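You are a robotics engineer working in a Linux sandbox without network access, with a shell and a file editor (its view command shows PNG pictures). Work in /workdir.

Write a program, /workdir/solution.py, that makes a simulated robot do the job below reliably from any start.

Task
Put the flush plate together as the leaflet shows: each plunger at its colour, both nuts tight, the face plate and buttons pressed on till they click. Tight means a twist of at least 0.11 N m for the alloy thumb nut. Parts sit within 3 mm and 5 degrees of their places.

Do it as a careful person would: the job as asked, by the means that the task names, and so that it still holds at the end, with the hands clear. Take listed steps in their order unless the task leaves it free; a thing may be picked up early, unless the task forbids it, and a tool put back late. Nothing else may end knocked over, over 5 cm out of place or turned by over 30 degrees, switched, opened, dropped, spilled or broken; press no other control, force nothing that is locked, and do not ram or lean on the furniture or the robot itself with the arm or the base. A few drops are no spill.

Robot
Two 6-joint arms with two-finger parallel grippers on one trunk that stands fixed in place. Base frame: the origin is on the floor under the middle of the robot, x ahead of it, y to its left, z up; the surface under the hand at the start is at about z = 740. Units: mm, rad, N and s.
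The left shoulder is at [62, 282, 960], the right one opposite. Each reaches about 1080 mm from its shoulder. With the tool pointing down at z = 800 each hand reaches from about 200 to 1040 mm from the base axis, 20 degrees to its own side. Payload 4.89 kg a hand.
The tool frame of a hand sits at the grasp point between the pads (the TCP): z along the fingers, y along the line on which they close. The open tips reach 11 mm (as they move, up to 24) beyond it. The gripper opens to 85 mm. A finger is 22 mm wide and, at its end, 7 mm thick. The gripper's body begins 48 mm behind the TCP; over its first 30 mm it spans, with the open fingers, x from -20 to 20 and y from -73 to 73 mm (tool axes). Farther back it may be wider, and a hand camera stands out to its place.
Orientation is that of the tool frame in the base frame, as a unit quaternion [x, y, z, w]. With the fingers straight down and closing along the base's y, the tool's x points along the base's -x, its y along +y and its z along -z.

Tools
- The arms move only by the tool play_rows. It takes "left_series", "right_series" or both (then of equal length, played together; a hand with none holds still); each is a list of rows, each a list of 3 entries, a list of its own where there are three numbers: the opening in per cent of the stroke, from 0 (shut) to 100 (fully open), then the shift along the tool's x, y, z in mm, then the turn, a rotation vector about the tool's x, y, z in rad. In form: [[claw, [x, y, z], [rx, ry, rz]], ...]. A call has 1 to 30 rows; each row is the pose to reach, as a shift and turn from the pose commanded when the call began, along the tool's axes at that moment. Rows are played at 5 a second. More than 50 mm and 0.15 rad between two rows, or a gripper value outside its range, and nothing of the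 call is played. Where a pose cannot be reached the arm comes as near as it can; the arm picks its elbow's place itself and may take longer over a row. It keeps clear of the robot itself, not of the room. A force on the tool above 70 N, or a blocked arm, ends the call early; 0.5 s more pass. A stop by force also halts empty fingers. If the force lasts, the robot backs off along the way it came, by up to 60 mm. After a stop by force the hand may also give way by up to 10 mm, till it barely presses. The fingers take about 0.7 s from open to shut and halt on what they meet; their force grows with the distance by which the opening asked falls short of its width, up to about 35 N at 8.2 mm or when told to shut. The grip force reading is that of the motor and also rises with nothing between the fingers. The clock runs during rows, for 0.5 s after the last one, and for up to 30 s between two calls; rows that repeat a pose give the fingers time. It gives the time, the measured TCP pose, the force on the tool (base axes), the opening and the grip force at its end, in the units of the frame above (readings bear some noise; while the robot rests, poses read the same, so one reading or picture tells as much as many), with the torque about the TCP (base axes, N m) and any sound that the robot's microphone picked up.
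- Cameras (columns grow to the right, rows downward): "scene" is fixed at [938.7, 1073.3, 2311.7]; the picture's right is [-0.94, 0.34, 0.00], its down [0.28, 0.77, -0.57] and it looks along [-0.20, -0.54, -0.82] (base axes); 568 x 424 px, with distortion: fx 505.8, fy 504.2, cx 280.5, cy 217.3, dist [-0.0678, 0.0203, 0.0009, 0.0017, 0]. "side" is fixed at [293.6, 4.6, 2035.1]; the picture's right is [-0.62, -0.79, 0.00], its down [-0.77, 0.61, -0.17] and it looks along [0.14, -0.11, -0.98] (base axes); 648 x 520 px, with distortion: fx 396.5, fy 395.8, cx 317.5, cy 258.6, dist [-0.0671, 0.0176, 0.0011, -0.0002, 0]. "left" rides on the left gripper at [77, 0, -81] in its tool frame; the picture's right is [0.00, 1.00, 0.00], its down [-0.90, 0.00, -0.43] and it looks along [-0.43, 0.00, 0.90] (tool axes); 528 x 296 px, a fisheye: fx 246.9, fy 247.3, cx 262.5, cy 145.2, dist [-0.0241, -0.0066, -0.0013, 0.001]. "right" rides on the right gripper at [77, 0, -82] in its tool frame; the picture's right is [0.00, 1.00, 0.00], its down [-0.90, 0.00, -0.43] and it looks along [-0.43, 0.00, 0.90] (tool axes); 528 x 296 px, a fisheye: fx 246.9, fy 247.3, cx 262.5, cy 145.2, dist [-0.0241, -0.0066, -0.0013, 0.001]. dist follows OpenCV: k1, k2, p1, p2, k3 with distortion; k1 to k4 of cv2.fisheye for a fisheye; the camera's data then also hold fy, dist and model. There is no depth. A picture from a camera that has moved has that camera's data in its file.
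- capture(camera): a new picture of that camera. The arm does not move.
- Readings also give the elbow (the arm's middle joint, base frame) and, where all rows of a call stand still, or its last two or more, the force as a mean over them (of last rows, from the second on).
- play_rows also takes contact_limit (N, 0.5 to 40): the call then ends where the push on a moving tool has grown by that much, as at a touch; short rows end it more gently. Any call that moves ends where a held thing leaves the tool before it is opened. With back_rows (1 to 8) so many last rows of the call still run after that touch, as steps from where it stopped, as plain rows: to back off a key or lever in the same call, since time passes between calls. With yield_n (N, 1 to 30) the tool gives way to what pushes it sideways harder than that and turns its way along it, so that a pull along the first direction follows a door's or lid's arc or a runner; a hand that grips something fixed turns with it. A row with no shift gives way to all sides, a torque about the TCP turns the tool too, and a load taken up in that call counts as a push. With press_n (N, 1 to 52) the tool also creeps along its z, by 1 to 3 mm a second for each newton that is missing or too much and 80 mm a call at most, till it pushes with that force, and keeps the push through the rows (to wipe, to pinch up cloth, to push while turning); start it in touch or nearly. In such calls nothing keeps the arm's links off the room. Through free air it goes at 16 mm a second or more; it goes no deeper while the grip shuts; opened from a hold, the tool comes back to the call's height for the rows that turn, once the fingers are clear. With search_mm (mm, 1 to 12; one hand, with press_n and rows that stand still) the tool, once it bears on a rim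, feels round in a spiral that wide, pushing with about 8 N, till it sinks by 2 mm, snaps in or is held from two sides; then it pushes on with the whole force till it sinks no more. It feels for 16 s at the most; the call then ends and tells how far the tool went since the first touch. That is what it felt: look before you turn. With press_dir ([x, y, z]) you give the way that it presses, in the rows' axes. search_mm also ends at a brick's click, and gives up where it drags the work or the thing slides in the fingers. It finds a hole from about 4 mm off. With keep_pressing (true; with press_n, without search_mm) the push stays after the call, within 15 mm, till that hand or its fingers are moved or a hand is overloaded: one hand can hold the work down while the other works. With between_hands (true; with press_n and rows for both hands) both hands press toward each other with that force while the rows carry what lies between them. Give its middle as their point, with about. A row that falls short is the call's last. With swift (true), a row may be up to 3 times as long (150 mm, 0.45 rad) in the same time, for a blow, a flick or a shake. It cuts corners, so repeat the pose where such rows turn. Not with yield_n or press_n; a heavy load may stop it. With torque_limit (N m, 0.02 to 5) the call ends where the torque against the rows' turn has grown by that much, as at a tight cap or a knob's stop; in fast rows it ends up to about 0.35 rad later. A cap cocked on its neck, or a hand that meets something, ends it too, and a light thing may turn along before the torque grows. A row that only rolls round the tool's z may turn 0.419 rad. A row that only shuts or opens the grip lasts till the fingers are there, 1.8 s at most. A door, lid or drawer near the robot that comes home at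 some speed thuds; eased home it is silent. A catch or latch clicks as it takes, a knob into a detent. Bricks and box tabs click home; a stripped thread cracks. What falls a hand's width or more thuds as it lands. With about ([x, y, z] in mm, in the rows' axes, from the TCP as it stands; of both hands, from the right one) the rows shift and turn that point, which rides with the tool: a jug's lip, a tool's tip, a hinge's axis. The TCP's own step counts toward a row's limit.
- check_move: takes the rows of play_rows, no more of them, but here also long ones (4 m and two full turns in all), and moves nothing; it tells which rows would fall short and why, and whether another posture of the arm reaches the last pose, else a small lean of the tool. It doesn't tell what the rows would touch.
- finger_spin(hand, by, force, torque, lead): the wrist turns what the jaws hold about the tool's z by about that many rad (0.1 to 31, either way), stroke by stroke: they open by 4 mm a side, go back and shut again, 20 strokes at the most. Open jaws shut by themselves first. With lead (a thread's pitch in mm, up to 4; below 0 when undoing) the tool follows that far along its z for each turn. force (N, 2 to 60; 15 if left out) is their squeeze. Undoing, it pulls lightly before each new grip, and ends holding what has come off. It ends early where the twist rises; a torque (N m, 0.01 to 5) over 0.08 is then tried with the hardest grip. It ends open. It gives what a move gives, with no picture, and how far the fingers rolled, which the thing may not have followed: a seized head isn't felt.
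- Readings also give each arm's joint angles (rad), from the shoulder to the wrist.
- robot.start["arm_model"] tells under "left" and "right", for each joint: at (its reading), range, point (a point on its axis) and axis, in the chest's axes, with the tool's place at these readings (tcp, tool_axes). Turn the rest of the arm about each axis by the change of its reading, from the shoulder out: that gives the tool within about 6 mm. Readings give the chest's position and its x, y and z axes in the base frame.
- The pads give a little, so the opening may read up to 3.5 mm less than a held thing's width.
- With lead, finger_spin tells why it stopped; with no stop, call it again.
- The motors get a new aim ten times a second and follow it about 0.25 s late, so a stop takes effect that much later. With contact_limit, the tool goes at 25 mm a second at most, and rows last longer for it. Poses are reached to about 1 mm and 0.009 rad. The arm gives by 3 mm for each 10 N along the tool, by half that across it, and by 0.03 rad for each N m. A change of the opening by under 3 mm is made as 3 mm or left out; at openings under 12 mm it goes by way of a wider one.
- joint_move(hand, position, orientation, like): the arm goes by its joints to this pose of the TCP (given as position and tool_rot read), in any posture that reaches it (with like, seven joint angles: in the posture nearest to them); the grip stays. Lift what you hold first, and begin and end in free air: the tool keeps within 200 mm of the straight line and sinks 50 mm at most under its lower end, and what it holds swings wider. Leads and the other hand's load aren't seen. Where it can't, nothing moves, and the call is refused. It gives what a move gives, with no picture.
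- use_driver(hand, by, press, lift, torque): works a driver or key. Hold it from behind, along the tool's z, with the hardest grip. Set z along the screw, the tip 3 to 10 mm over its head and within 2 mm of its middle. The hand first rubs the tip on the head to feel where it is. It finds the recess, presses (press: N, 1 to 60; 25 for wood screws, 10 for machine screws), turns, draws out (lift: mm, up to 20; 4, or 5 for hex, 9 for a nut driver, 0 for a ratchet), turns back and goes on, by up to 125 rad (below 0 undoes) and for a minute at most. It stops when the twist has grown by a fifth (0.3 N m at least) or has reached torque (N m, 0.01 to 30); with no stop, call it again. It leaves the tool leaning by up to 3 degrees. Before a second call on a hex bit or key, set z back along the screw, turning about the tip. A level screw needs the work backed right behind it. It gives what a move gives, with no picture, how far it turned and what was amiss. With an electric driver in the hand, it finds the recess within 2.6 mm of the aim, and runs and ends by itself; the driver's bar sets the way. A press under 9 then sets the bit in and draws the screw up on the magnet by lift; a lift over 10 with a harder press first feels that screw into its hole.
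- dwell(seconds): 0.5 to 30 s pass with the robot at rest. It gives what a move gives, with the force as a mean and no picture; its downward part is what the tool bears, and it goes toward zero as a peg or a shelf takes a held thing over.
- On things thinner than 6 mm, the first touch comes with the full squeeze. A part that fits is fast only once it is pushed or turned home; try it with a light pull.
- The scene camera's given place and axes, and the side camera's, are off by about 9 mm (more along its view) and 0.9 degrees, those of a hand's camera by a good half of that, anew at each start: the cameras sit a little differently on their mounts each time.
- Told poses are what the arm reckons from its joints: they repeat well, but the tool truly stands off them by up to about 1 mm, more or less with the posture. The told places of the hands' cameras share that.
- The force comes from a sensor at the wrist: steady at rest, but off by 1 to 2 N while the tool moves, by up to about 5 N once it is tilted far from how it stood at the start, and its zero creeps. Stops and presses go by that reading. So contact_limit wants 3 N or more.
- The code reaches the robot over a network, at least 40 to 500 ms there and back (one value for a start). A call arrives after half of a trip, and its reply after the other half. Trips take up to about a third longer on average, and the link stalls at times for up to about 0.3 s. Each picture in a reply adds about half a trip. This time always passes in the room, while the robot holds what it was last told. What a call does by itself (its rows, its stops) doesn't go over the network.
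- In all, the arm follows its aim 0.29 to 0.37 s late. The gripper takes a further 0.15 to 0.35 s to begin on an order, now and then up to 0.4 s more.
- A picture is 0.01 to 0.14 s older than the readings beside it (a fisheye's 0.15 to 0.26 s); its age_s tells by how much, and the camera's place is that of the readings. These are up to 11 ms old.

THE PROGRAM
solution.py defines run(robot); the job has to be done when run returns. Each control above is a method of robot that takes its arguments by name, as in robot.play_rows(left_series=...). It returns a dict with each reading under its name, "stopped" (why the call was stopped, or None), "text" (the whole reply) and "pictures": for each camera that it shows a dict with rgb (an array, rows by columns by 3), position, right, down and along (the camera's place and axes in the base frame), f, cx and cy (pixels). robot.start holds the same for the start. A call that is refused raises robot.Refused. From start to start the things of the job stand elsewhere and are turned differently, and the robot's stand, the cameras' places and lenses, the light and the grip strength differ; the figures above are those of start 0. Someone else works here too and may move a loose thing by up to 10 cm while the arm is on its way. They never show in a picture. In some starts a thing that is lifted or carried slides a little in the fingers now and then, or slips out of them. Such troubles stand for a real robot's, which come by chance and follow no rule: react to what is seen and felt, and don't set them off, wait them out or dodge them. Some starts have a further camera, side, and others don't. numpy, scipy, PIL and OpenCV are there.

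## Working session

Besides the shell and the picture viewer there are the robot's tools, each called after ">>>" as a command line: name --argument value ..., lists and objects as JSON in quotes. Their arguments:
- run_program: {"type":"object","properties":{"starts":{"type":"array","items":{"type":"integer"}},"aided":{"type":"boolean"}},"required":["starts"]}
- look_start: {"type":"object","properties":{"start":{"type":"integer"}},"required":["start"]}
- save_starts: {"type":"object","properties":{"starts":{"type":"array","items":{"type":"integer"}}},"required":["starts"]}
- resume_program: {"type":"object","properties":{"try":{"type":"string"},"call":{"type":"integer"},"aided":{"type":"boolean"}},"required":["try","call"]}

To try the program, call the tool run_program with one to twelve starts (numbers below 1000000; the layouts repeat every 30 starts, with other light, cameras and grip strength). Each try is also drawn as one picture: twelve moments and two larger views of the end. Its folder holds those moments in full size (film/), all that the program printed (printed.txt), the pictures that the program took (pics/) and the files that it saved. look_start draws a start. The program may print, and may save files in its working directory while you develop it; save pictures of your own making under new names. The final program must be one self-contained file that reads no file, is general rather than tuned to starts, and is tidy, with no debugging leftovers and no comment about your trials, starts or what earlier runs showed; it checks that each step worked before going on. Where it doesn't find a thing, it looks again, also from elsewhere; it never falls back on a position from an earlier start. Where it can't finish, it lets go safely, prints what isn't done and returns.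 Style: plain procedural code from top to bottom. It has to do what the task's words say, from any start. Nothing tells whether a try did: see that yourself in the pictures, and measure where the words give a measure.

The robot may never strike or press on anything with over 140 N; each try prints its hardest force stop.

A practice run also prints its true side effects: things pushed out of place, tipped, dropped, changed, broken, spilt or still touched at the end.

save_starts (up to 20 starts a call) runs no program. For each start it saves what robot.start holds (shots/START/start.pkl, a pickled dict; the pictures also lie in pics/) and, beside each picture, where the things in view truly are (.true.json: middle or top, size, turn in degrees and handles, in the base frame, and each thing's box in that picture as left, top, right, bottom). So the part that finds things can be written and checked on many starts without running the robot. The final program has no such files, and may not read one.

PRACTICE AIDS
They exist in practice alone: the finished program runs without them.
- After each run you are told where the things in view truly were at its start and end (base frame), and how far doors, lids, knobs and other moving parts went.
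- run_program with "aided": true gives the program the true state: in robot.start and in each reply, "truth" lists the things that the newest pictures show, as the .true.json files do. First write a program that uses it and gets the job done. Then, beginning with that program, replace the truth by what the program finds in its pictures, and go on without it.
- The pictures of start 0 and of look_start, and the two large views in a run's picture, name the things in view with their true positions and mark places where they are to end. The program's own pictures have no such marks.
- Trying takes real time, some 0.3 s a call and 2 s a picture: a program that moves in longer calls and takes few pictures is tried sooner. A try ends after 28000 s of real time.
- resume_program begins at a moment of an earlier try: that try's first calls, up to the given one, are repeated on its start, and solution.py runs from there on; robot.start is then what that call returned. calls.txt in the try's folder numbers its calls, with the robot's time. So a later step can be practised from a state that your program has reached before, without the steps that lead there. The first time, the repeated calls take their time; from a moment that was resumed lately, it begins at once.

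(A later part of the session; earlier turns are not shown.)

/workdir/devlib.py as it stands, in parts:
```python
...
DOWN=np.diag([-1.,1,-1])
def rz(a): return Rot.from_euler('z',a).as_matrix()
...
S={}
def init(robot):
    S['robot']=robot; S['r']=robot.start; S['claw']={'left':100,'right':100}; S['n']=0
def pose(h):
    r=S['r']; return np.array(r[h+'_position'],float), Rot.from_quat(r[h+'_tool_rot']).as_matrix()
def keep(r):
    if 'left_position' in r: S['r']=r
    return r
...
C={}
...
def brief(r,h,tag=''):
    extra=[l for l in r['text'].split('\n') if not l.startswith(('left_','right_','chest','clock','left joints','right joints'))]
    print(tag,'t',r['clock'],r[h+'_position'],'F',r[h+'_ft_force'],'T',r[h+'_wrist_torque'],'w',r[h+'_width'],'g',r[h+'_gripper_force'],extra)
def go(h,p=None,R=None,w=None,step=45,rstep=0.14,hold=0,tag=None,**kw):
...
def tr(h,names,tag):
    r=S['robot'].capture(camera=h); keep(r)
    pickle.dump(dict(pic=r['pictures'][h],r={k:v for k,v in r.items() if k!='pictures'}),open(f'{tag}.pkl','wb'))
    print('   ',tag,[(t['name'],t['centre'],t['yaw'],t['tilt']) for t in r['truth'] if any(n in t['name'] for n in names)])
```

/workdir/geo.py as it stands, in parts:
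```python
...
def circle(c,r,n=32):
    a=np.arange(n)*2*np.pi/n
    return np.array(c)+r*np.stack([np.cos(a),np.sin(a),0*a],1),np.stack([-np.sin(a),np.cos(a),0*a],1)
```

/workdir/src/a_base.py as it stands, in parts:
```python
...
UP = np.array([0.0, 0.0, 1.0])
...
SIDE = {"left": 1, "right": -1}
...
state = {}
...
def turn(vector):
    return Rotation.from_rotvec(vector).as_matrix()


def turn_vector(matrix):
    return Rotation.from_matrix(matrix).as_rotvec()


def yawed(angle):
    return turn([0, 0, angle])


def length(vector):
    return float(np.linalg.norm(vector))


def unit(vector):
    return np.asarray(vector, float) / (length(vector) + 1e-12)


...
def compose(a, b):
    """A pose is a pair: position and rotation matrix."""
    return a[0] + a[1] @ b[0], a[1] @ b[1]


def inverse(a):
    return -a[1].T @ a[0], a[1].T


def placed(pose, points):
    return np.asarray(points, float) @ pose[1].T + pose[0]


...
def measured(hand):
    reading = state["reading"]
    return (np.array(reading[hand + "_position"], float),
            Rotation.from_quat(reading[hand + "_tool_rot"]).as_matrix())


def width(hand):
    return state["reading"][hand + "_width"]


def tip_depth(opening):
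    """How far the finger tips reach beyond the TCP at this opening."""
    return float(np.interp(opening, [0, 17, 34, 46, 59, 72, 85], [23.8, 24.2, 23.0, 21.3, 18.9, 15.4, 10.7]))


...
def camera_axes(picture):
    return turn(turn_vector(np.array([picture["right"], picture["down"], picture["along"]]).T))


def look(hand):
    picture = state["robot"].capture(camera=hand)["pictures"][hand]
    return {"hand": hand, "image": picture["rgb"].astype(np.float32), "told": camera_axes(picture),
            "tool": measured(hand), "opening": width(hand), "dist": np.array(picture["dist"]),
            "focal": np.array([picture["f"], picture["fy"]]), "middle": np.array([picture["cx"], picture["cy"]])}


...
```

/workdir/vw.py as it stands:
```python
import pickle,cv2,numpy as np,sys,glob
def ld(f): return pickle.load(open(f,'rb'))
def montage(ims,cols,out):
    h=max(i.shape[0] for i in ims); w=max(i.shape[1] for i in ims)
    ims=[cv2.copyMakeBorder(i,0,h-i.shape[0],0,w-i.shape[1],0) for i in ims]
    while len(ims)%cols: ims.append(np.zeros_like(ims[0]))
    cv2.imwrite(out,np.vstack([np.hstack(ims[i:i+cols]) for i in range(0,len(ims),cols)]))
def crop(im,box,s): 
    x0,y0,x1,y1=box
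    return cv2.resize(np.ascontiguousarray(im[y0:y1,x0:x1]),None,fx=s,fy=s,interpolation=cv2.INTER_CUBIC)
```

View /workdir/v/a.png

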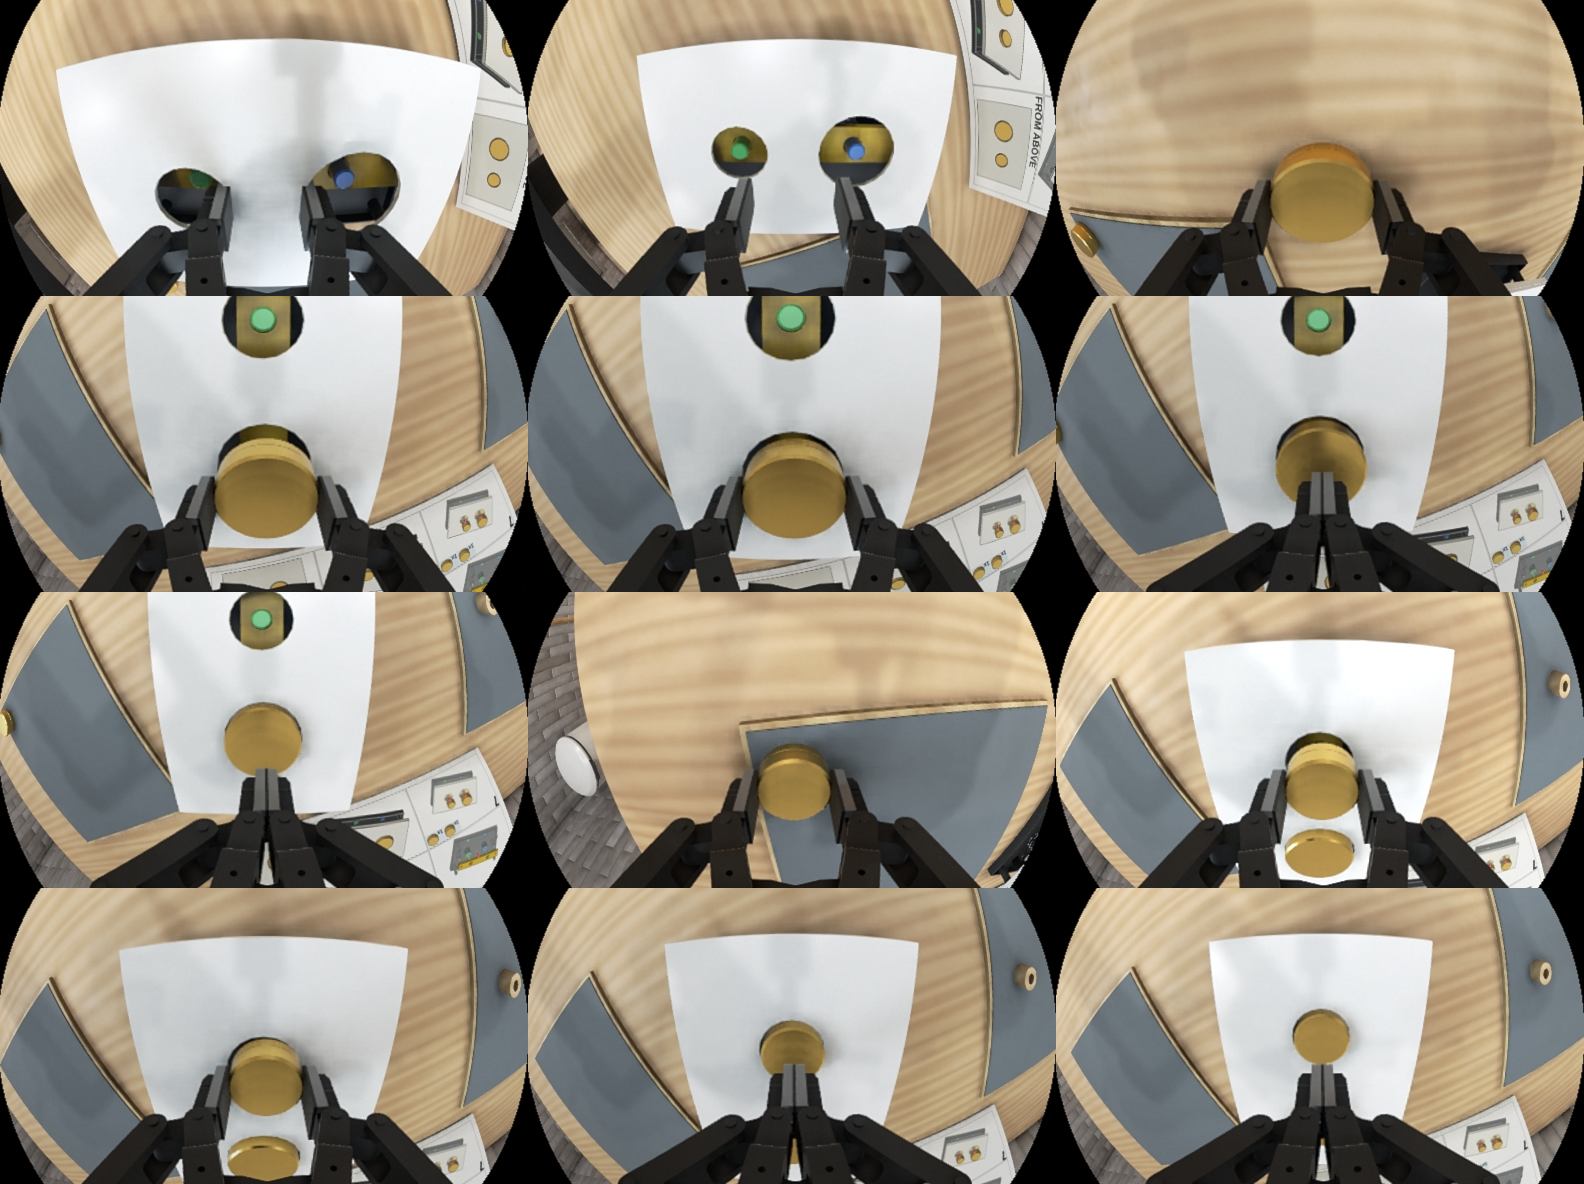

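```bash
cd /workdir && cat > explore8.py <<'E'
YAW=np.radians(159.9)
def FP(h,x,y,z): return np.array([757.3,-64.5,739.8])+rz(YAW)@[x,y,z]
def run(robot):
    init(robot); h='right'; S['claw'][h]=100
    R=rz(YAW-1.5*np.pi)@DOWN
    c=(843.4,-57.2); z=744+3+24
    go(h,[c[0],c[1],880],R,w=29); go(h,[c[0],c[1],z+50],hold=1); tr(h,['nut'],'pre')
    go(h,[c[0],c[1],z],step=5,contact_limit=4,tag='down'); go(h,w=0,hold=1,tag='grip'); tr(h,['nut'],'grip')
    go(h,[c[0],c[1],860]); RB=rz(YAW-np.pi)@DOWN
    go(h,FP(h,-92,0,120),RB); go(h,FP(h,-92,0,27+62),hold=1); tr(h,['nut','frame'],'over')
    go(h,FP(h,-92,0,27+43),step=2,contact_limit=4,tag='down'); tr(h,['nut'],'on')
    for k in range(2):
        r=keep(robot.finger_spin(hand=h,by=9,force=20,torque=0.16,lead=0.8)); brief(r,h,'spin'); tr(h,['nut','frame'],f'spin{k}')
        if r['stopped'] or 'stopped' in r['text']: break
    C[h]=pose(h); S['claw'][h]=r[h+'_width']/0.85
    go(h,C[h][0]+[0,0,60]); tr(h,['nut','frame'],'done')
    go(h,FP(h,100,-62,130),RB,w=28); go(h,FP(h,100,-62,24+40),step=5,contact_limit=4,tag='post'); go(h,w=0,hold=1,tag='grip')
    go(h,C[h][0]+[-90,0,0],step=10,tag='drag'); go(h,w=28,hold=1); go(h,C[h][0]+[0,0,90]); tr(h,['frame','bar'],'dragged')
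E
cat devlib.py explore8.py > solution.py
```

```text
(no output)
```

>>> resume_program --try "010_start28" --call 99 --aided true

```text
start 28: the program ran to its end; ended at 426 s after 25 calls; force stops 0; side effects: none; picture: runs/012_start28/film.png
truly, at the start (base frame, mm): mounting frame middle [756.0, -59.0, 767.0], turned 163.0 degrees; retaining bar middle [867.0, 271.0, 753.0], turned -65.0 degrees; return spring middle [502.0, 371.0, 753.0], turned -102.0 degrees; blue plunger middle [725.0, 382.0, 772.0], turned -155.0 degrees; return spring middle [625.0, 290.0, 762.0], turned 43.0 degrees; green plunger middle [725.0, 233.0, 772.0], turned 4.0 degrees; face plate middle [793.0, -347.0, 755.0], turned -84.0 degrees; alloy thumb nut middle [658.0, 360.0, 754.0], turned -17.0 degrees; large flush button middle [556.0, -193.0, 750.0], turned 135.0 degrees; alloy thumb nut middle [616.0, 186.0, 754.0], turned -45.0 degrees; small flush button middle [640.0, -471.0, 759.0], turned 5.0 degrees; flush plate fittings board middle [744.0, -352.0, 744.0], turned -84.0 degrees; flush plate parts board middle [765.0, 300.0, 755.0], turned -91.0 degrees
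truly, at the end (base frame, mm): mounting frame middle [680.0, -54.0, 767.0], turned 168.0 degrees; retaining bar middle [679.0, -54.0, 779.0], turned -13.0 degrees; return spring middle [724.0, -64.0, 757.0], turned -115.0 degrees; blue plunger middle [723.0, -64.0, 773.0], turned -170.0 degrees; return spring middle [636.0, -45.0, 757.0], turned 31.0 degrees; green plunger middle [635.0, -45.0, 773.0], turned -8.0 degrees; face plate middle [793.0, -347.0, 755.0], turned -84.0 degrees; alloy thumb nut middle [590.0, -35.0, 788.0], turned -40.0 degrees; large flush button middle [556.0, -193.0, 750.0], turned 135.0 degrees; alloy thumb nut middle [770.0, -74.0, 788.0], turned -50.0 degrees; small flush button middle [640.0, -471.0, 759.0], turned 5.0 degrees; flush plate parts board middle [765.0, 300.0, 755.0], turned -91.0 degrees; flush plate fittings board middle [744.0, -352.0, 744.0], turned -84.0 degrees; flush plate leaflet middle [1043.0, -10.0, 873.0], turned -90.0 degrees
    pre [('alloy thumb nut', [670.0, -34.0, 788.0], -47.0, 0), ('alloy thumb nut', [843.0, -57.0, 749.0], 163.0, 180)]
down t 321.3 [842.9, -56.9, 771.2] F [0.1, 0.1, 0.3] T [-0.01, 0.01, 0.02] w 29.1 g 0.0 []
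grip t 323.0 [842.9, -56.9, 771.2] F [-0.1, -0.1, 0.6] T [0.02, -0.03, 0.02] w 20.0 g 40.7 []
    grip [('alloy thumb nut', [670.0, -34.0, 788.0], -47.0, 0), ('alloy thumb nut', [843.0, -57.0, 750.0], 163.0, 180)]
    over [('mounting frame', [757.0, -65.0, 767.0], 160.0, 0), ('alloy thumb nut', [670.0, -34.0, 788.0], -47.0, 0), ('alloy thumb nut', [843.0, -96.0, 808.0], -107.0, 180)]
down t 331.6 [843.3, -95.8, 809.6] F [-0.6, -0.3, 0.6] T [0.03, -0.09, -0.01] w 20.0 g 40.8 []
    on [('alloy thumb nut', [670.0, -34.0, 788.0], -47.0, 0), ('alloy thumb nut', [843.0, -96.0, 788.0], -107.0, 180)]
spin t 371.4 [843.7, -96.4, 809.0] F [-0.1, 0.5, -0.3] T [-0.06, -0.02, -0.02] w 29.6 g 0.0 ['fingers rolled: 9.006', 'strokes: 5']
    spin0 [('mounting frame', [757.0, -65.0, 767.0], 160.0, 0), ('alloy thumb nut', [670.0, -34.0, 788.0], -47.0, 0), ('alloy thumb nut', [844.0, -96.0, 788.0], 98.0, 180)]
spin t 411.6 [844.2, -95.9, 809.5] F [-0.4, 0.1, 0.1] T [0.0, -0.05, 0.0] w 29.6 g 0.0 ['fingers rolled: 9.006', 'strokes: 5']
    spin1 [('mounting frame', [757.0, -65.0, 767.0], 160.0, 0), ('alloy thumb nut', [670.0, -34.0, 788.0], -47.0, 0), ('alloy thumb nut', [844.0, -96.0, 788.0], -58.0, 180)]
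    done [('mounting frame', [757.0, -65.0, 767.0], 160.0, 0), ('alloy thumb nut', [670.0, -34.0, 788.0], -47.0, 0), ('alloy thumb nut', [844.0, -96.0, 788.0], -58.0, 180)]
post t 419.0 [684.6, 27.4, 804.5] F [0.1, 0.2, 0.2] T [0.0, 0.03, 0.0] w 29.6 g 0.1 []
grip t 420.5 [684.5, 27.4, 804.5] F [-0.5, -0.2, 0.3] T [0.05, -0.16, 0.0] w 12.0 g 40.5 []
drag t 423.0 [594.7, 27.4, 804.3] F [2.3, 0.2, 0.1] T [0.01, -0.06, 0.05] w 12.0 g 41.1 []
    dragged [('mounting frame', [680.0, -54.0, 767.0], 168.0, 0), ('retaining bar', [679.0, -54.0, 779.0], -13.0, 0)]
```

```bash
cd /workdir && ls runs/006_start28/*.pkl | xargs -n1 basename | tr '\n' ' '; cat > /tmp/m3.py <<'E'
import sys; sys.path.insert(0,'/workdir')
from vw import *
ims=[]
R='runs/006_start28/'
for n in ('spring0_over','spring1_over','plunger0_over'): ims.append(crop(ld(R+n+'.pkl')['pic']['rgb'][...,::-1],(218,150,308,250),4.3))
ims.append(crop(ld('runs/008_start28/nut0_over.pkl')['pic']['rgb'][...,::-1],(218,150,308,250),4.3))
for n in ('pre','over'): ims.append(crop(ld('runs/012_start28/'+n+'.pkl')['pic']['rgb'][...,::-1],(218,130,308,230),4.3))
D=ld('runs/009_start61/data.pkl')
for v in D['return spring 2'][:2]: ims.append(crop(v['image'][...,::-1],(218,110,308,210),4.3))
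D=ld('runs/009_start76/data.pkl')
for v in D['small flush button 10'][:2]: ims.append(crop(v['image'][...,::-1],(218,100,308,200),4.3))
for v in D['alloy thumb nut 7'][:2]: ims.append(crop(v['image'][...,::-1],(218,110,308,210),4.3))
montage(ims,4,'v/a.png')
E
python3 /tmp/m3.py
```

```text
bar_done.pkl bar_grip.pkl bar_over.pkl nut0_done.pkl nut0_on.pkl nut0_over.pkl nut0_spin0.pkl nut1_done.pkl nut1_on.pkl nut1_over.pkl nut1_spin0.pkl nut_grip.pkl plunger0_done.pkl plunger0_over.pkl plunger1_done.pkl plunger1_over.pkl plunger_grip.pkl spring0_done.pkl spring0_over.pkl spring1_done.pkl spring1_over.pkl spring_grip.pkl 
```

View /workdir/v/a.png

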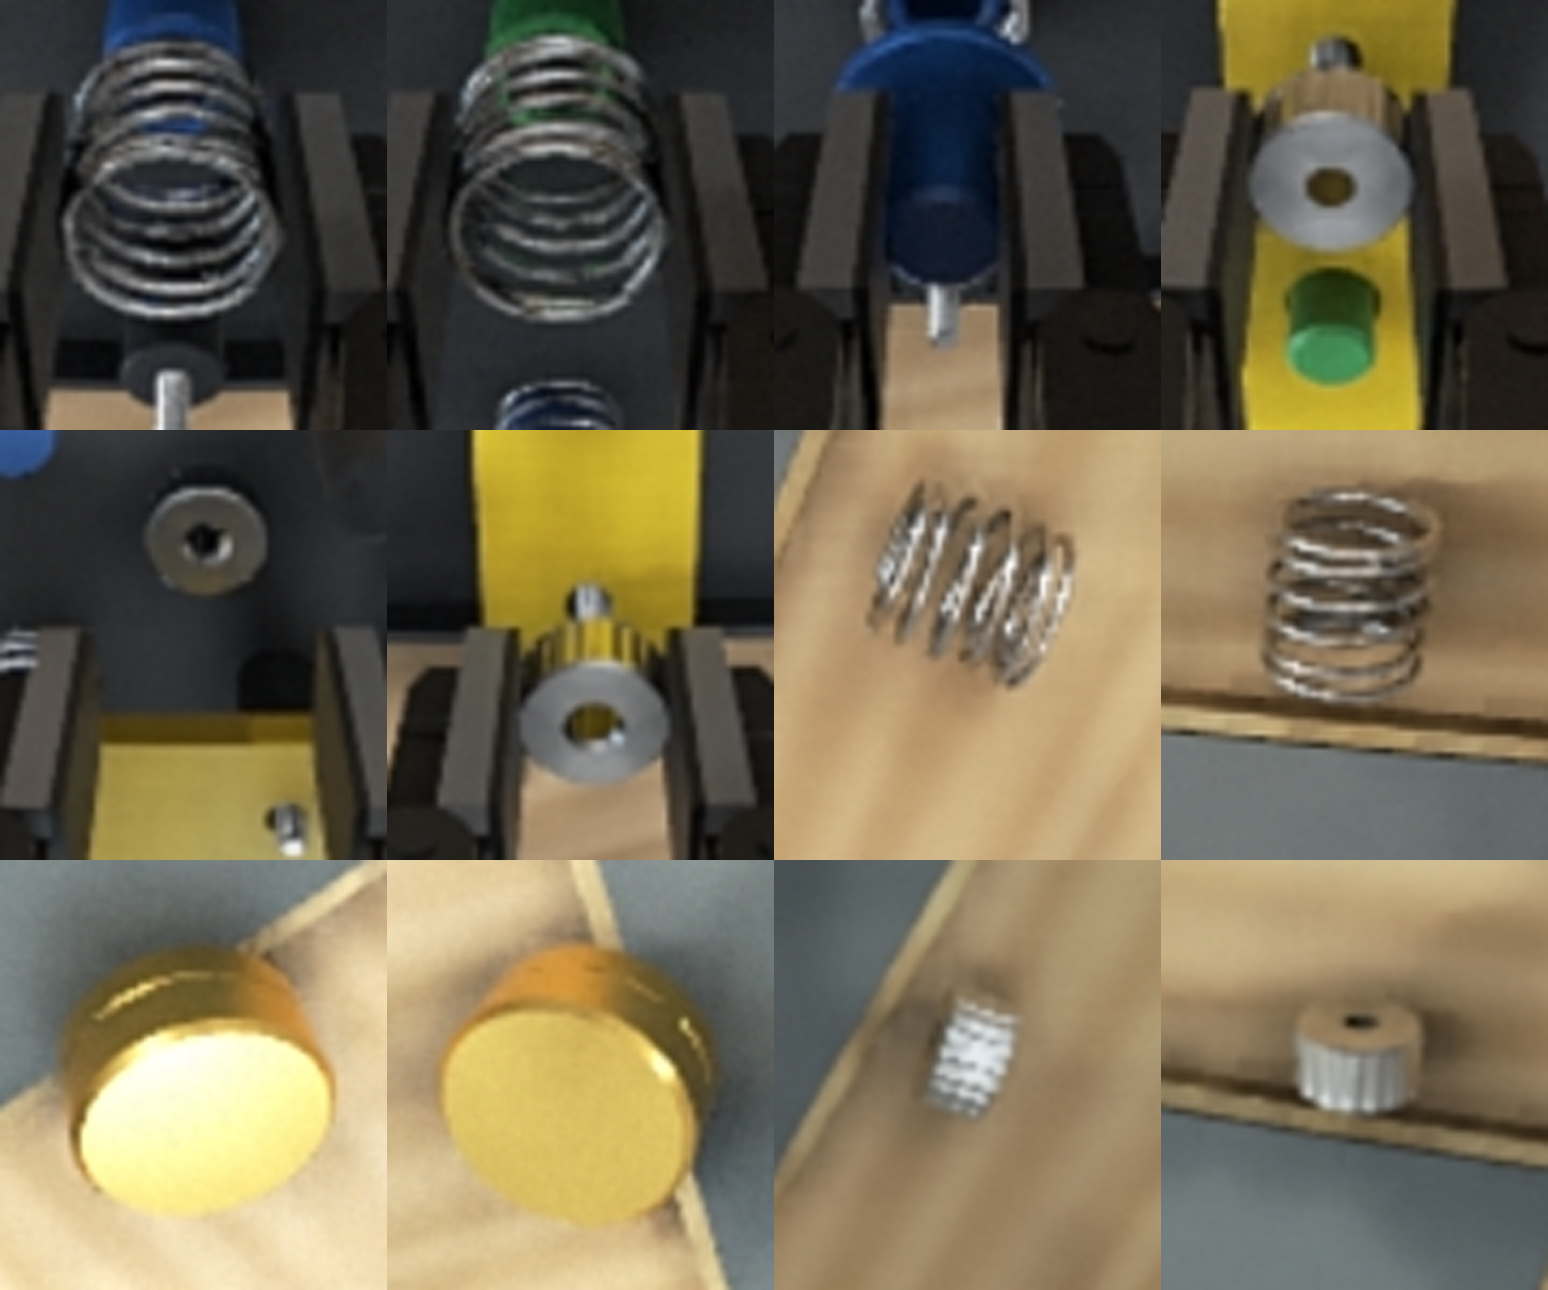

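```bash
cd /workdir && cat > src/b_vision.py <<'E'


def eye(view, mount=None):
    offset, twist = mount or state["mount"][view["hand"]]
    return view["tool"][0] + view["told"] @ offset, view["told"] @ twist


def pixels(view, points, mount=None):
    position, axes = eye(view, mount)
    local = (points - position) @ axes
    radius = np.hypot(local[..., 0], local[..., 1]) + 1e-9
    angle = np.minimum(np.arctan2(radius, local[..., 2]), 1.6)
    bent = angle * np.polyval([*view["dist"][::-1], 1.0], angle * angle)
    return view["middle"] + view["focal"] * local[..., :2] * (bent / radius)[..., None]


def sampled(image, places):
    places = places.astype(np.float32)
    return cv2.remap(image, places[..., 0], places[..., 1], cv2.INTER_LINEAR)


def block(x, y, z, spacing):
    return np.array(np.meshgrid(*[np.linspace(a, b, 2 + int(abs(b - a) / spacing)) for a, b in (x, y, z)])
                    ).reshape(3, -1).T


def finger_pieces(opening):
    """Pads and links of both fingers as convex clouds of points in the tool frame."""
    inner, tip = opening / 2, tip_depth(opening)
    sections = [(11, (inner, tip), (inner + 7.5, tip), (inner, tip - 38), (inner + 8, tip - 38), 2.5),
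                (14, (inner + 5, tip - 19), (inner + 10, tip - 19), (inner + 2, tip - 46), (inner + 29, tip - 46), 5),
                (20, (inner + 1, tip - 40), (inner + 27, tip - 44), (6, -78), (72, -70), 7)]
    pieces = []
    for half, a, b, c, d, spacing in sections:
        x, s, t = block((-half, half), (0, 22), (0, 38), spacing).T / np.array([[1], [22], [38]])
        y, z = np.array([a, b, c, d]).T @ [(1 - s) * (1 - t), s * (1 - t), (1 - s) * t, s * t]
        pieces += [np.c_[x, y, z], np.c_[x, -y, z]]
    return pieces


def without(view, clouds, margin=2):
    """The view with the convex clouds of points blanked out."""
    hidden = np.zeros(view["clear"].shape, np.uint8)
    for cloud in clouds:
        cv2.fillConvexPoly(hidden, cv2.convexHull(np.round(pixels(view, cloud)).astype(np.int32)), 1)
    hidden = cv2.dilate(hidden, np.ones((2 * margin + 1,) * 2, np.uint8))
    return {**view, "clear": view["clear"] * (1 - hidden)}


def past_fingers(view, margin=2):
    return without(view, [placed(view["tool"], piece) for piece in finger_pieces(view["opening"])], margin)


def prepared(view):
    """Adds which pixels lie within the lens's circle, and scales the picture to a standard brightness."""
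    rows, columns = np.indices(view["image"].shape[:2])
    lit = cv2.blur(view["image"].max(axis=2), (3, 3)) > 9
    lit |= np.hypot(columns - view["middle"][0], rows - view["middle"][1]) < view["focal"][0]
    clear = cv2.erode(lit.astype(np.uint8), np.ones((7, 7), np.uint8), borderValue=0)
    return {**view, "clear": clear}


# ---------------------------------------------------------------- shapes
# A shape is given about its middle. Cylinders: x, y, radius, bottom, top. Boxes: half length, half width,
# bottom, top. Circles (holes and dots): x, y, radius, z, and whether they face up or down.

POSTS = [(x, y, 6.0, 5.0, 55.0) for x in (-100, 100) for y in (-62, 62)]
SHAPES = {
    "spring": {"cylinders": [(0, 0, 13.4, -13.0, 13.0)],
               "circles": [(0, 0, 11.3, 12.0, 1), (0, 0, 11.3, -12.0, -1)]},
    "plunger": {"cylinders": [(0, 0, 6.0, -23.0, -2.0), (0, 0, 15.0, -2.0, 1.0), (0, 0, 7.0, 1.0, 23.0)]},
    "nut": {"cylinders": [(0, 0, 9.9, -5.5, 5.5)], "circles": [(0, 0, 2.8, 5.5, 1), (0, 0, 3.9, -5.5, -1)]},
    "large button": {"cylinders": [(0, 0, 29.0, -10.0, 9.0)]},
    "small button": {"cylinders": [(0, 0, 21.0, -10.0, 9.0)]},
    "holder": {"cylinders": [(0, 0, 14.0, -10.0, 10.0)], "circles": [(0, 0, 6.7, 10.0, 1)]},
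    "bar": {"boxes": [(104.0, 16.0, -4.0, 4.0)],
            "circles": [(x, 0, r, 4.0, 1) for x, r in ((-92, 3.1), (-45, 7.6), (45, 7.6), (92, 3.1))]},
    "plate": {"boxes": [(122.0, 82.5, 1.0, 6.0)], "circles": [(-45, 0, 29.7, 6.0, 1), (45, 0, 21.7, 6.0, 1)]},
    "board": {"boxes": [(132.0, 147.0, 8.9, 9.0)]},
    "frame": {"boxes": [(116.0, 77.0, 0.0, 15.0)],
              "cylinders": POSTS + [(x, 0, 9.7, 5.0, 23.0) for x in (-45, 45)],
              "circles": [(x, -52, 8.0, 6.0, 1) for x in (-45, 45)] + [(x, 0, 6.5, 23.0, 1) for x in (-45, 45)]},
}


def ring(x, y, radius, z):
    count = int(np.clip(3.5 * radius, 16, 56))
    angle = (np.arange(count) + 0.5) * 2 * np.pi / count
    out = np.c_[np.cos(angle), np.sin(angle), np.zeros(count)]
    return radius * out + [x, y, z], out[:, [1, 0, 2]] * [-1, 1, 0], out


def stroke(a, b, spacing):
    count = max(1, int(length(b - a) / spacing))
    return a + np.outer((np.arange(count) + 0.5) / count, b - a), np.tile(unit(b - a), (count, 1))


def outline(shape, viewpoint):
    """Points and directions of the edges that are seen from a viewpoint, all in the shape's frame."""
    edges = []
    for x, y, radius, bottom, top in shape.get("cylinders", []):
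        for z, facing in ((top, 1), (bottom, -1)):
            points, along, out = ring(x, y, radius, z)
            seen = (np.sum((viewpoint - points) * out, axis=1) > 0) | (facing * (viewpoint[2] - z) > 0)
            edges.append((points[seen], along[seen]))
        away = viewpoint[:2] - [x, y]
        if length(away) > 1.5 * radius:
            for angle in np.arctan2(away[1], away[0]) + np.arccos(radius / length(away)) * np.array([-1, 1]):
                foot = np.array([x + radius * np.cos(angle), y + radius * np.sin(angle), bottom])
                edges.append(stroke(foot, foot + (top - bottom) * UP, 2.5))
    for x, y, radius, z, facing in shape.get("circles", []):
        if facing * unit(viewpoint - [x, y, z])[2] > 0.25:
            edges.append(ring(x, y, radius, z)[:2])
    for half_x, half_y, bottom, top in shape.get("boxes", []):
        corners = np.array([[1, -1, 0], [1, 1, 0], [-1, 1, 0], [-1, -1, 0]]) * [half_x, half_y, 0]
        for a, b in zip(corners, np.roll(corners, -1, axis=0)):
            edges.append(stroke(a + top * UP, b + top * UP, 5.0))
            if unit(viewpoint - a) @ unit(a + b) > 0 and top - bottom > 1:
                edges.append(stroke(a + bottom * UP, b + bottom * UP, 5.0))
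    points, along = (np.concatenate(part) for part in zip(*edges))
    sight = viewpoint - points
    seen = np.ones(len(points), bool)
    for x, y, radius, bottom, top in shape.get("cylinders", []):
        ends = np.sort((np.array([[bottom + 0.2], [top - 0.2]]) - points[:, 2]) / (sight[:, 2] + 1e-9), axis=0)
        offset = points[:, :2] - [x, y]
        nearest = -np.sum(offset * sight[:, :2], axis=1) / (np.sum(sight[:, :2] ** 2, axis=1) + 1e-9)
        nearest = np.clip(nearest, np.maximum(ends[0], 0), np.maximum(ends[1], 0))
        seen &= (ends[1] < 0) | (np.linalg.norm(offset + nearest[:, None] * sight[:, :2], axis=1) > radius - 0.3)
    return points[seen], along[seen]


def surface(shape):
    """Points on the rims of a shape."""
    rims = [ring(x, y, radius, z)[0] for x, y, radius, *ends in shape.get("cylinders", []) for z in ends]
    rims += [block((-x, x), (-y, y), ends, 20) for x, y, *ends in shape.get("boxes", [])]
    return np.concatenate(rims)


# ---------------------------------------------------------------- fitting shapes to pictures

def drawn(view, shape, pose):
    """A shape's edge points in its own frame and in the picture, with their normals there."""
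    points, along = outline(shape, placed(inverse(pose), eye(view)[0]))
    places = pixels(view, placed(pose, points))
    along = pixels(view, placed(pose, points + 0.1 * along)) - places
    along /= np.linalg.norm(along, axis=1, keepdims=True) + 1e-12
    return points, places, along[:, ::-1] * [1, -1]


def edges_near(view, shape, pose, reach):
    """Looks for an edge within reach (pixels) across each point of the outline."""
    points, places, normals = drawn(view, shape, pose)
    seen = sampled(view["clear"], places[None])[0] > 0
    points, places, normals = points[seen], places[seen], normals[seen]
    if not seen.any():
        return points, places, normals, np.zeros(0), np.zeros(0)
    steps = np.arange(-reach - 1.25, reach + 1.3, 0.25)
    lines = places[:, None] + steps[:, None] * normals[:, None]
    along = normals[:, None, ::-1] * [1, -1]
    profile = sum(sampled(view["image"], lines + k * along) for k in (-0.8, 0, 0.8)) / 3
    slope = np.linalg.norm(profile[:, 6:] - profile[:, :-6], axis=2)
    steps = steps[5:-5]
    before, here, after = slope[:, :-4], slope[:, 2:-2], slope[:, 4:]
    peaks = here * ((here >= slope[:, 1:-3]) & (here >= slope[:, 3:-1]))
    best = np.arange(len(points)), np.argmax(peaks * (1 - 0.5 * (steps / reach) ** 2), axis=1)
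    bend = np.minimum(before[best] - 2 * here[best] + after[best], -1e-3)
    offset = steps[best[1]] + np.clip(0.25 * (before[best] - after[best]) / bend, -0.25, 0.25)
    contrast = peaks[best] / (np.linalg.norm(profile, axis=2).mean(axis=1) + 100)
    return points, places + offset[:, None] * normals, normals, contrast ** 2 / (contrast ** 2 + 0.06 ** 2), offset


def support(views, shape, pose):
    """The share of the visible outline that lies on edges, and how many points of it are visible."""
    found = [edges_near(view, shape, pose, 2.0)[3:] for view in views]
    strength, offset = (np.concatenate(part) for part in zip(*found))
    return float(np.sum(strength * np.exp(-offset ** 2 / 1.5)) / (len(offset) + 5)), len(offset)


def fit(views, shape, pose, slack, reaches=(3.0, 2.0, 1.5, 1.5), calibrate=False):
    """Moves a shape onto the edges in the views, within a slack of shift and turn along its own axes.

    With calibrate, the place of the camera on its hand is adjusted together with it."""
    hand = views[0]["hand"]
    mount = state["mount"][hand]
    scale = np.array([*slack, *([8.0] * 3 + [0.02] * 3 if calibrate else [0.0] * 6)])
    free = np.flatnonzero(scale)
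    change = np.zeros(12)

    def changed(values):
        d = values * scale
        return compose(pose, (d[:3], turn(d[3:6]))), (mount[0] + d[6:9], mount[1] @ turn(d[9:]))

    def misses(values):
        there, camera = changed(values)
        return np.concatenate([np.sum((pixels(view, placed(there, points), camera) - places) * normals, axis=1)
                               for view, (points, places, normals, _, _) in zip(views, found)])

    for reach in reaches:
        found = [edges_near(view, shape, changed(change)[0], reach) for view in views]
        strength = np.concatenate([edges[3] for edges in found])
        miss = misses(change)
        slopes = np.array([misses(change + 1e-3 * np.eye(12)[k]) - miss for k in free]).T / 1e-3
        step = np.zeros(len(free))
        for _ in range(5):
            weights = strength / (1 + ((miss + slopes @ step) / (0.35 * reach)) ** 2)
            step = -np.linalg.solve(slopes.T * weights @ slopes + np.eye(len(free)),
                                    slopes.T @ (weights * miss) + change[free])
        change[free] += step
        state["mount"][hand] = changed(change)[1]
    return changed(change)[0]
E
python3 - <<'E'
import re
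s=open('/workdir/src/a_base.py').read()
s=s.replace('''    return {"hand": hand, "image": picture["rgb"].astype(np.float32), "told": camera_axes(picture),
            "tool": measured(hand), "opening": width(hand), "dist": np.array(picture["dist"]),
            "focal": np.array([picture["f"], picture["fy"]]), "middle": np.array([picture["cx"], picture["cy"]])}''','''    return prepared({"hand": hand, "image": picture["rgb"].astype(np.float32), "told": camera_axes(picture),
                     "tool": measured(hand), "opening": width(hand), "dist": np.array(picture["dist"]),
                     "focal": np.array([picture["f"], picture["fy"]]),
                     "middle": np.array([picture["cx"], picture["cy"]])})''')
open('/workdir/src/a_base.py','w').write(s)
E
cat > dv.py <<'E'
import glob,pickle,time,sys
from vw import *
for f in sorted(glob.glob('/workdir/src/[a-y]_*.py')): exec(compile(open(f).read(),f,'exec'))
np.set_printoptions(precision=2,suppress=True,linewidth=200)
def load(s):
    D=ld(glob.glob(f'/workdir/runs/*_start{s}/data.pkl')[-1])
    for k,v in D.items():
        if isinstance(v,list) and k!='truth':
            D[k]=[prepared({**x,'image':x['image'].astype(np.float32)}) for x in v]
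    state.update(table=740.0,mount=dict(D['mount']),shoulder={'left':np.array([60,420,960.]),'right':np.array([60,-420,960.])})
    return D
def tpose(t,dz=0): return np.array(t['centre'],float)+[0,0,dz],yawed(np.radians(t['yaw']))
def show(view,items,box=None,s=3,mask=False):
    im=np.clip(view['image'][...,::-1],0,255).astype(np.uint8).copy()
    if mask: im[view['clear']==0]=im[view['clear']==0]//2+np.array([0,0,90],np.uint8)
    if box is None: box=(0,0,528,296)
    elif np.isscalar(box):
        c=np.clip(pixels(view,items[0][1][0]),box,[528-box,296-box]).astype(int); box=(c[0]-box,c[1]-box,c[0]+box,c[1]+box)
    im=crop(im,box,s)
    for shape,pose in items:
        for p in drawn(view,shape,pose)[1]:
            q=(p-box[:2]+0.5)*s-0.5
            cv2.circle(im,(int(q[0]*16),int(q[1]*16)),12,(255,0,255),-1,cv2.LINE_AA,4)
    return im
E
cat > t5.py <<'E'
from dv import *
ims=[]
for s in (61,63,69,76):
    D=load(s); t=D['truth'][0]
    for h in SIDE:
        pose=tpose(t,-27); V=D['cal_'+h]; m0=state['mount'][h]; t0=time.time()
        for reaches in ((14,12,9,6),(4,3),(2,1.5,1.5)):
            pose=fit([past_fingers(v,8 if reaches[0]>10 else 2) for v in V],SHAPES['frame'],pose,[10,10,3,0,0,0.05],reaches,calibrate=True)
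        V=[past_fingers(v) for v in V]
        m=state['mount'][h]
        print(s,h,pose[0],round(np.degrees(np.arctan2(pose[1][1,0],pose[1][0,0])),2),t['centre'],t['yaw'],m[0]-m0[0],turn_vector(m[1])*1000,[round(support([v],SHAPES['frame'],pose)[0],2) for v in V],round(time.time()-t0,2))
        if h=='left': ims+=[show(V[i],[(SHAPES['frame'],pose)],s=1.5,mask=True) for i in (0,2)]
montage(ims,2,'v/a.png')
E
python3 t5.py
```

```text
61 left [845.71 -50.36 740.07] 78.78 [846.0, -50.0, 767.0] 79.0 [1.04 4.   4.97] [ 2.7  -3.9  -7.08] [0.78, 0.81, 0.67, 0.67, 0.73, 0.73] 0.47
61 right [845.57 -50.06 739.33] 78.78 [846.0, -50.0, 767.0] 79.0 [4.9  8.58 6.55] [ 0.98 -6.85 -4.08] [0.76, 0.77, 0.71, 0.78, 0.69, 0.79] 0.39
63 left [656.29 -39.33 739.31] 14.5 [656.0, -39.0, 767.0] 14.0 [ 1.58 -4.59  5.25] [-0.81 -1.09 -1.58] [0.72, 0.71, 0.62, 0.7, 0.68, 0.7] 0.52
63 right [656.13 -39.01 739.81] 14.59 [656.0, -39.0, 767.0] 14.0 [2.58 7.06 2.54] [ 3.78  6.7  -3.49] [0.74, 0.74, 0.71, 0.73, 0.69, 0.76] 0.4
69 left [675.38   0.22 738.41] -76.85 [675.0, 0.0, 767.0] -77.0 [ -1.87  -1.13 -12.24] [ 3.77  5.19 -2.34] [0.79, 0.76, 0.7, 0.77, 0.71, 0.79] 0.51
69 right [675.49   1.28 740.21] -76.72 [675.0, 0.0, 767.0] -77.0 [-4.18 -5.77 -8.1 ] [ 7.08  0.7  -8.76] [0.71, 0.74, 0.66, 0.75, 0.71, 0.78] 0.4
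76 left [789.56 -33.87 739.09] 168.84 [790.0, -34.0, 767.0] 169.0 [-0.05 -1.01  0.28] [ 1.32 -4.99  6.87] [0.78, 0.77, 0.7, 0.74, 0.69, 0.77] 0.39
76 right [789.96 -33.6  739.36] 168.83 [790.0, -34.0, 767.0] 169.0 [-0.79  0.18 -4.33] [-1.11 12.86  0.68] [0.8, 0.82, 0.77, 0.75, 0.66, 0.8] 0.36
```

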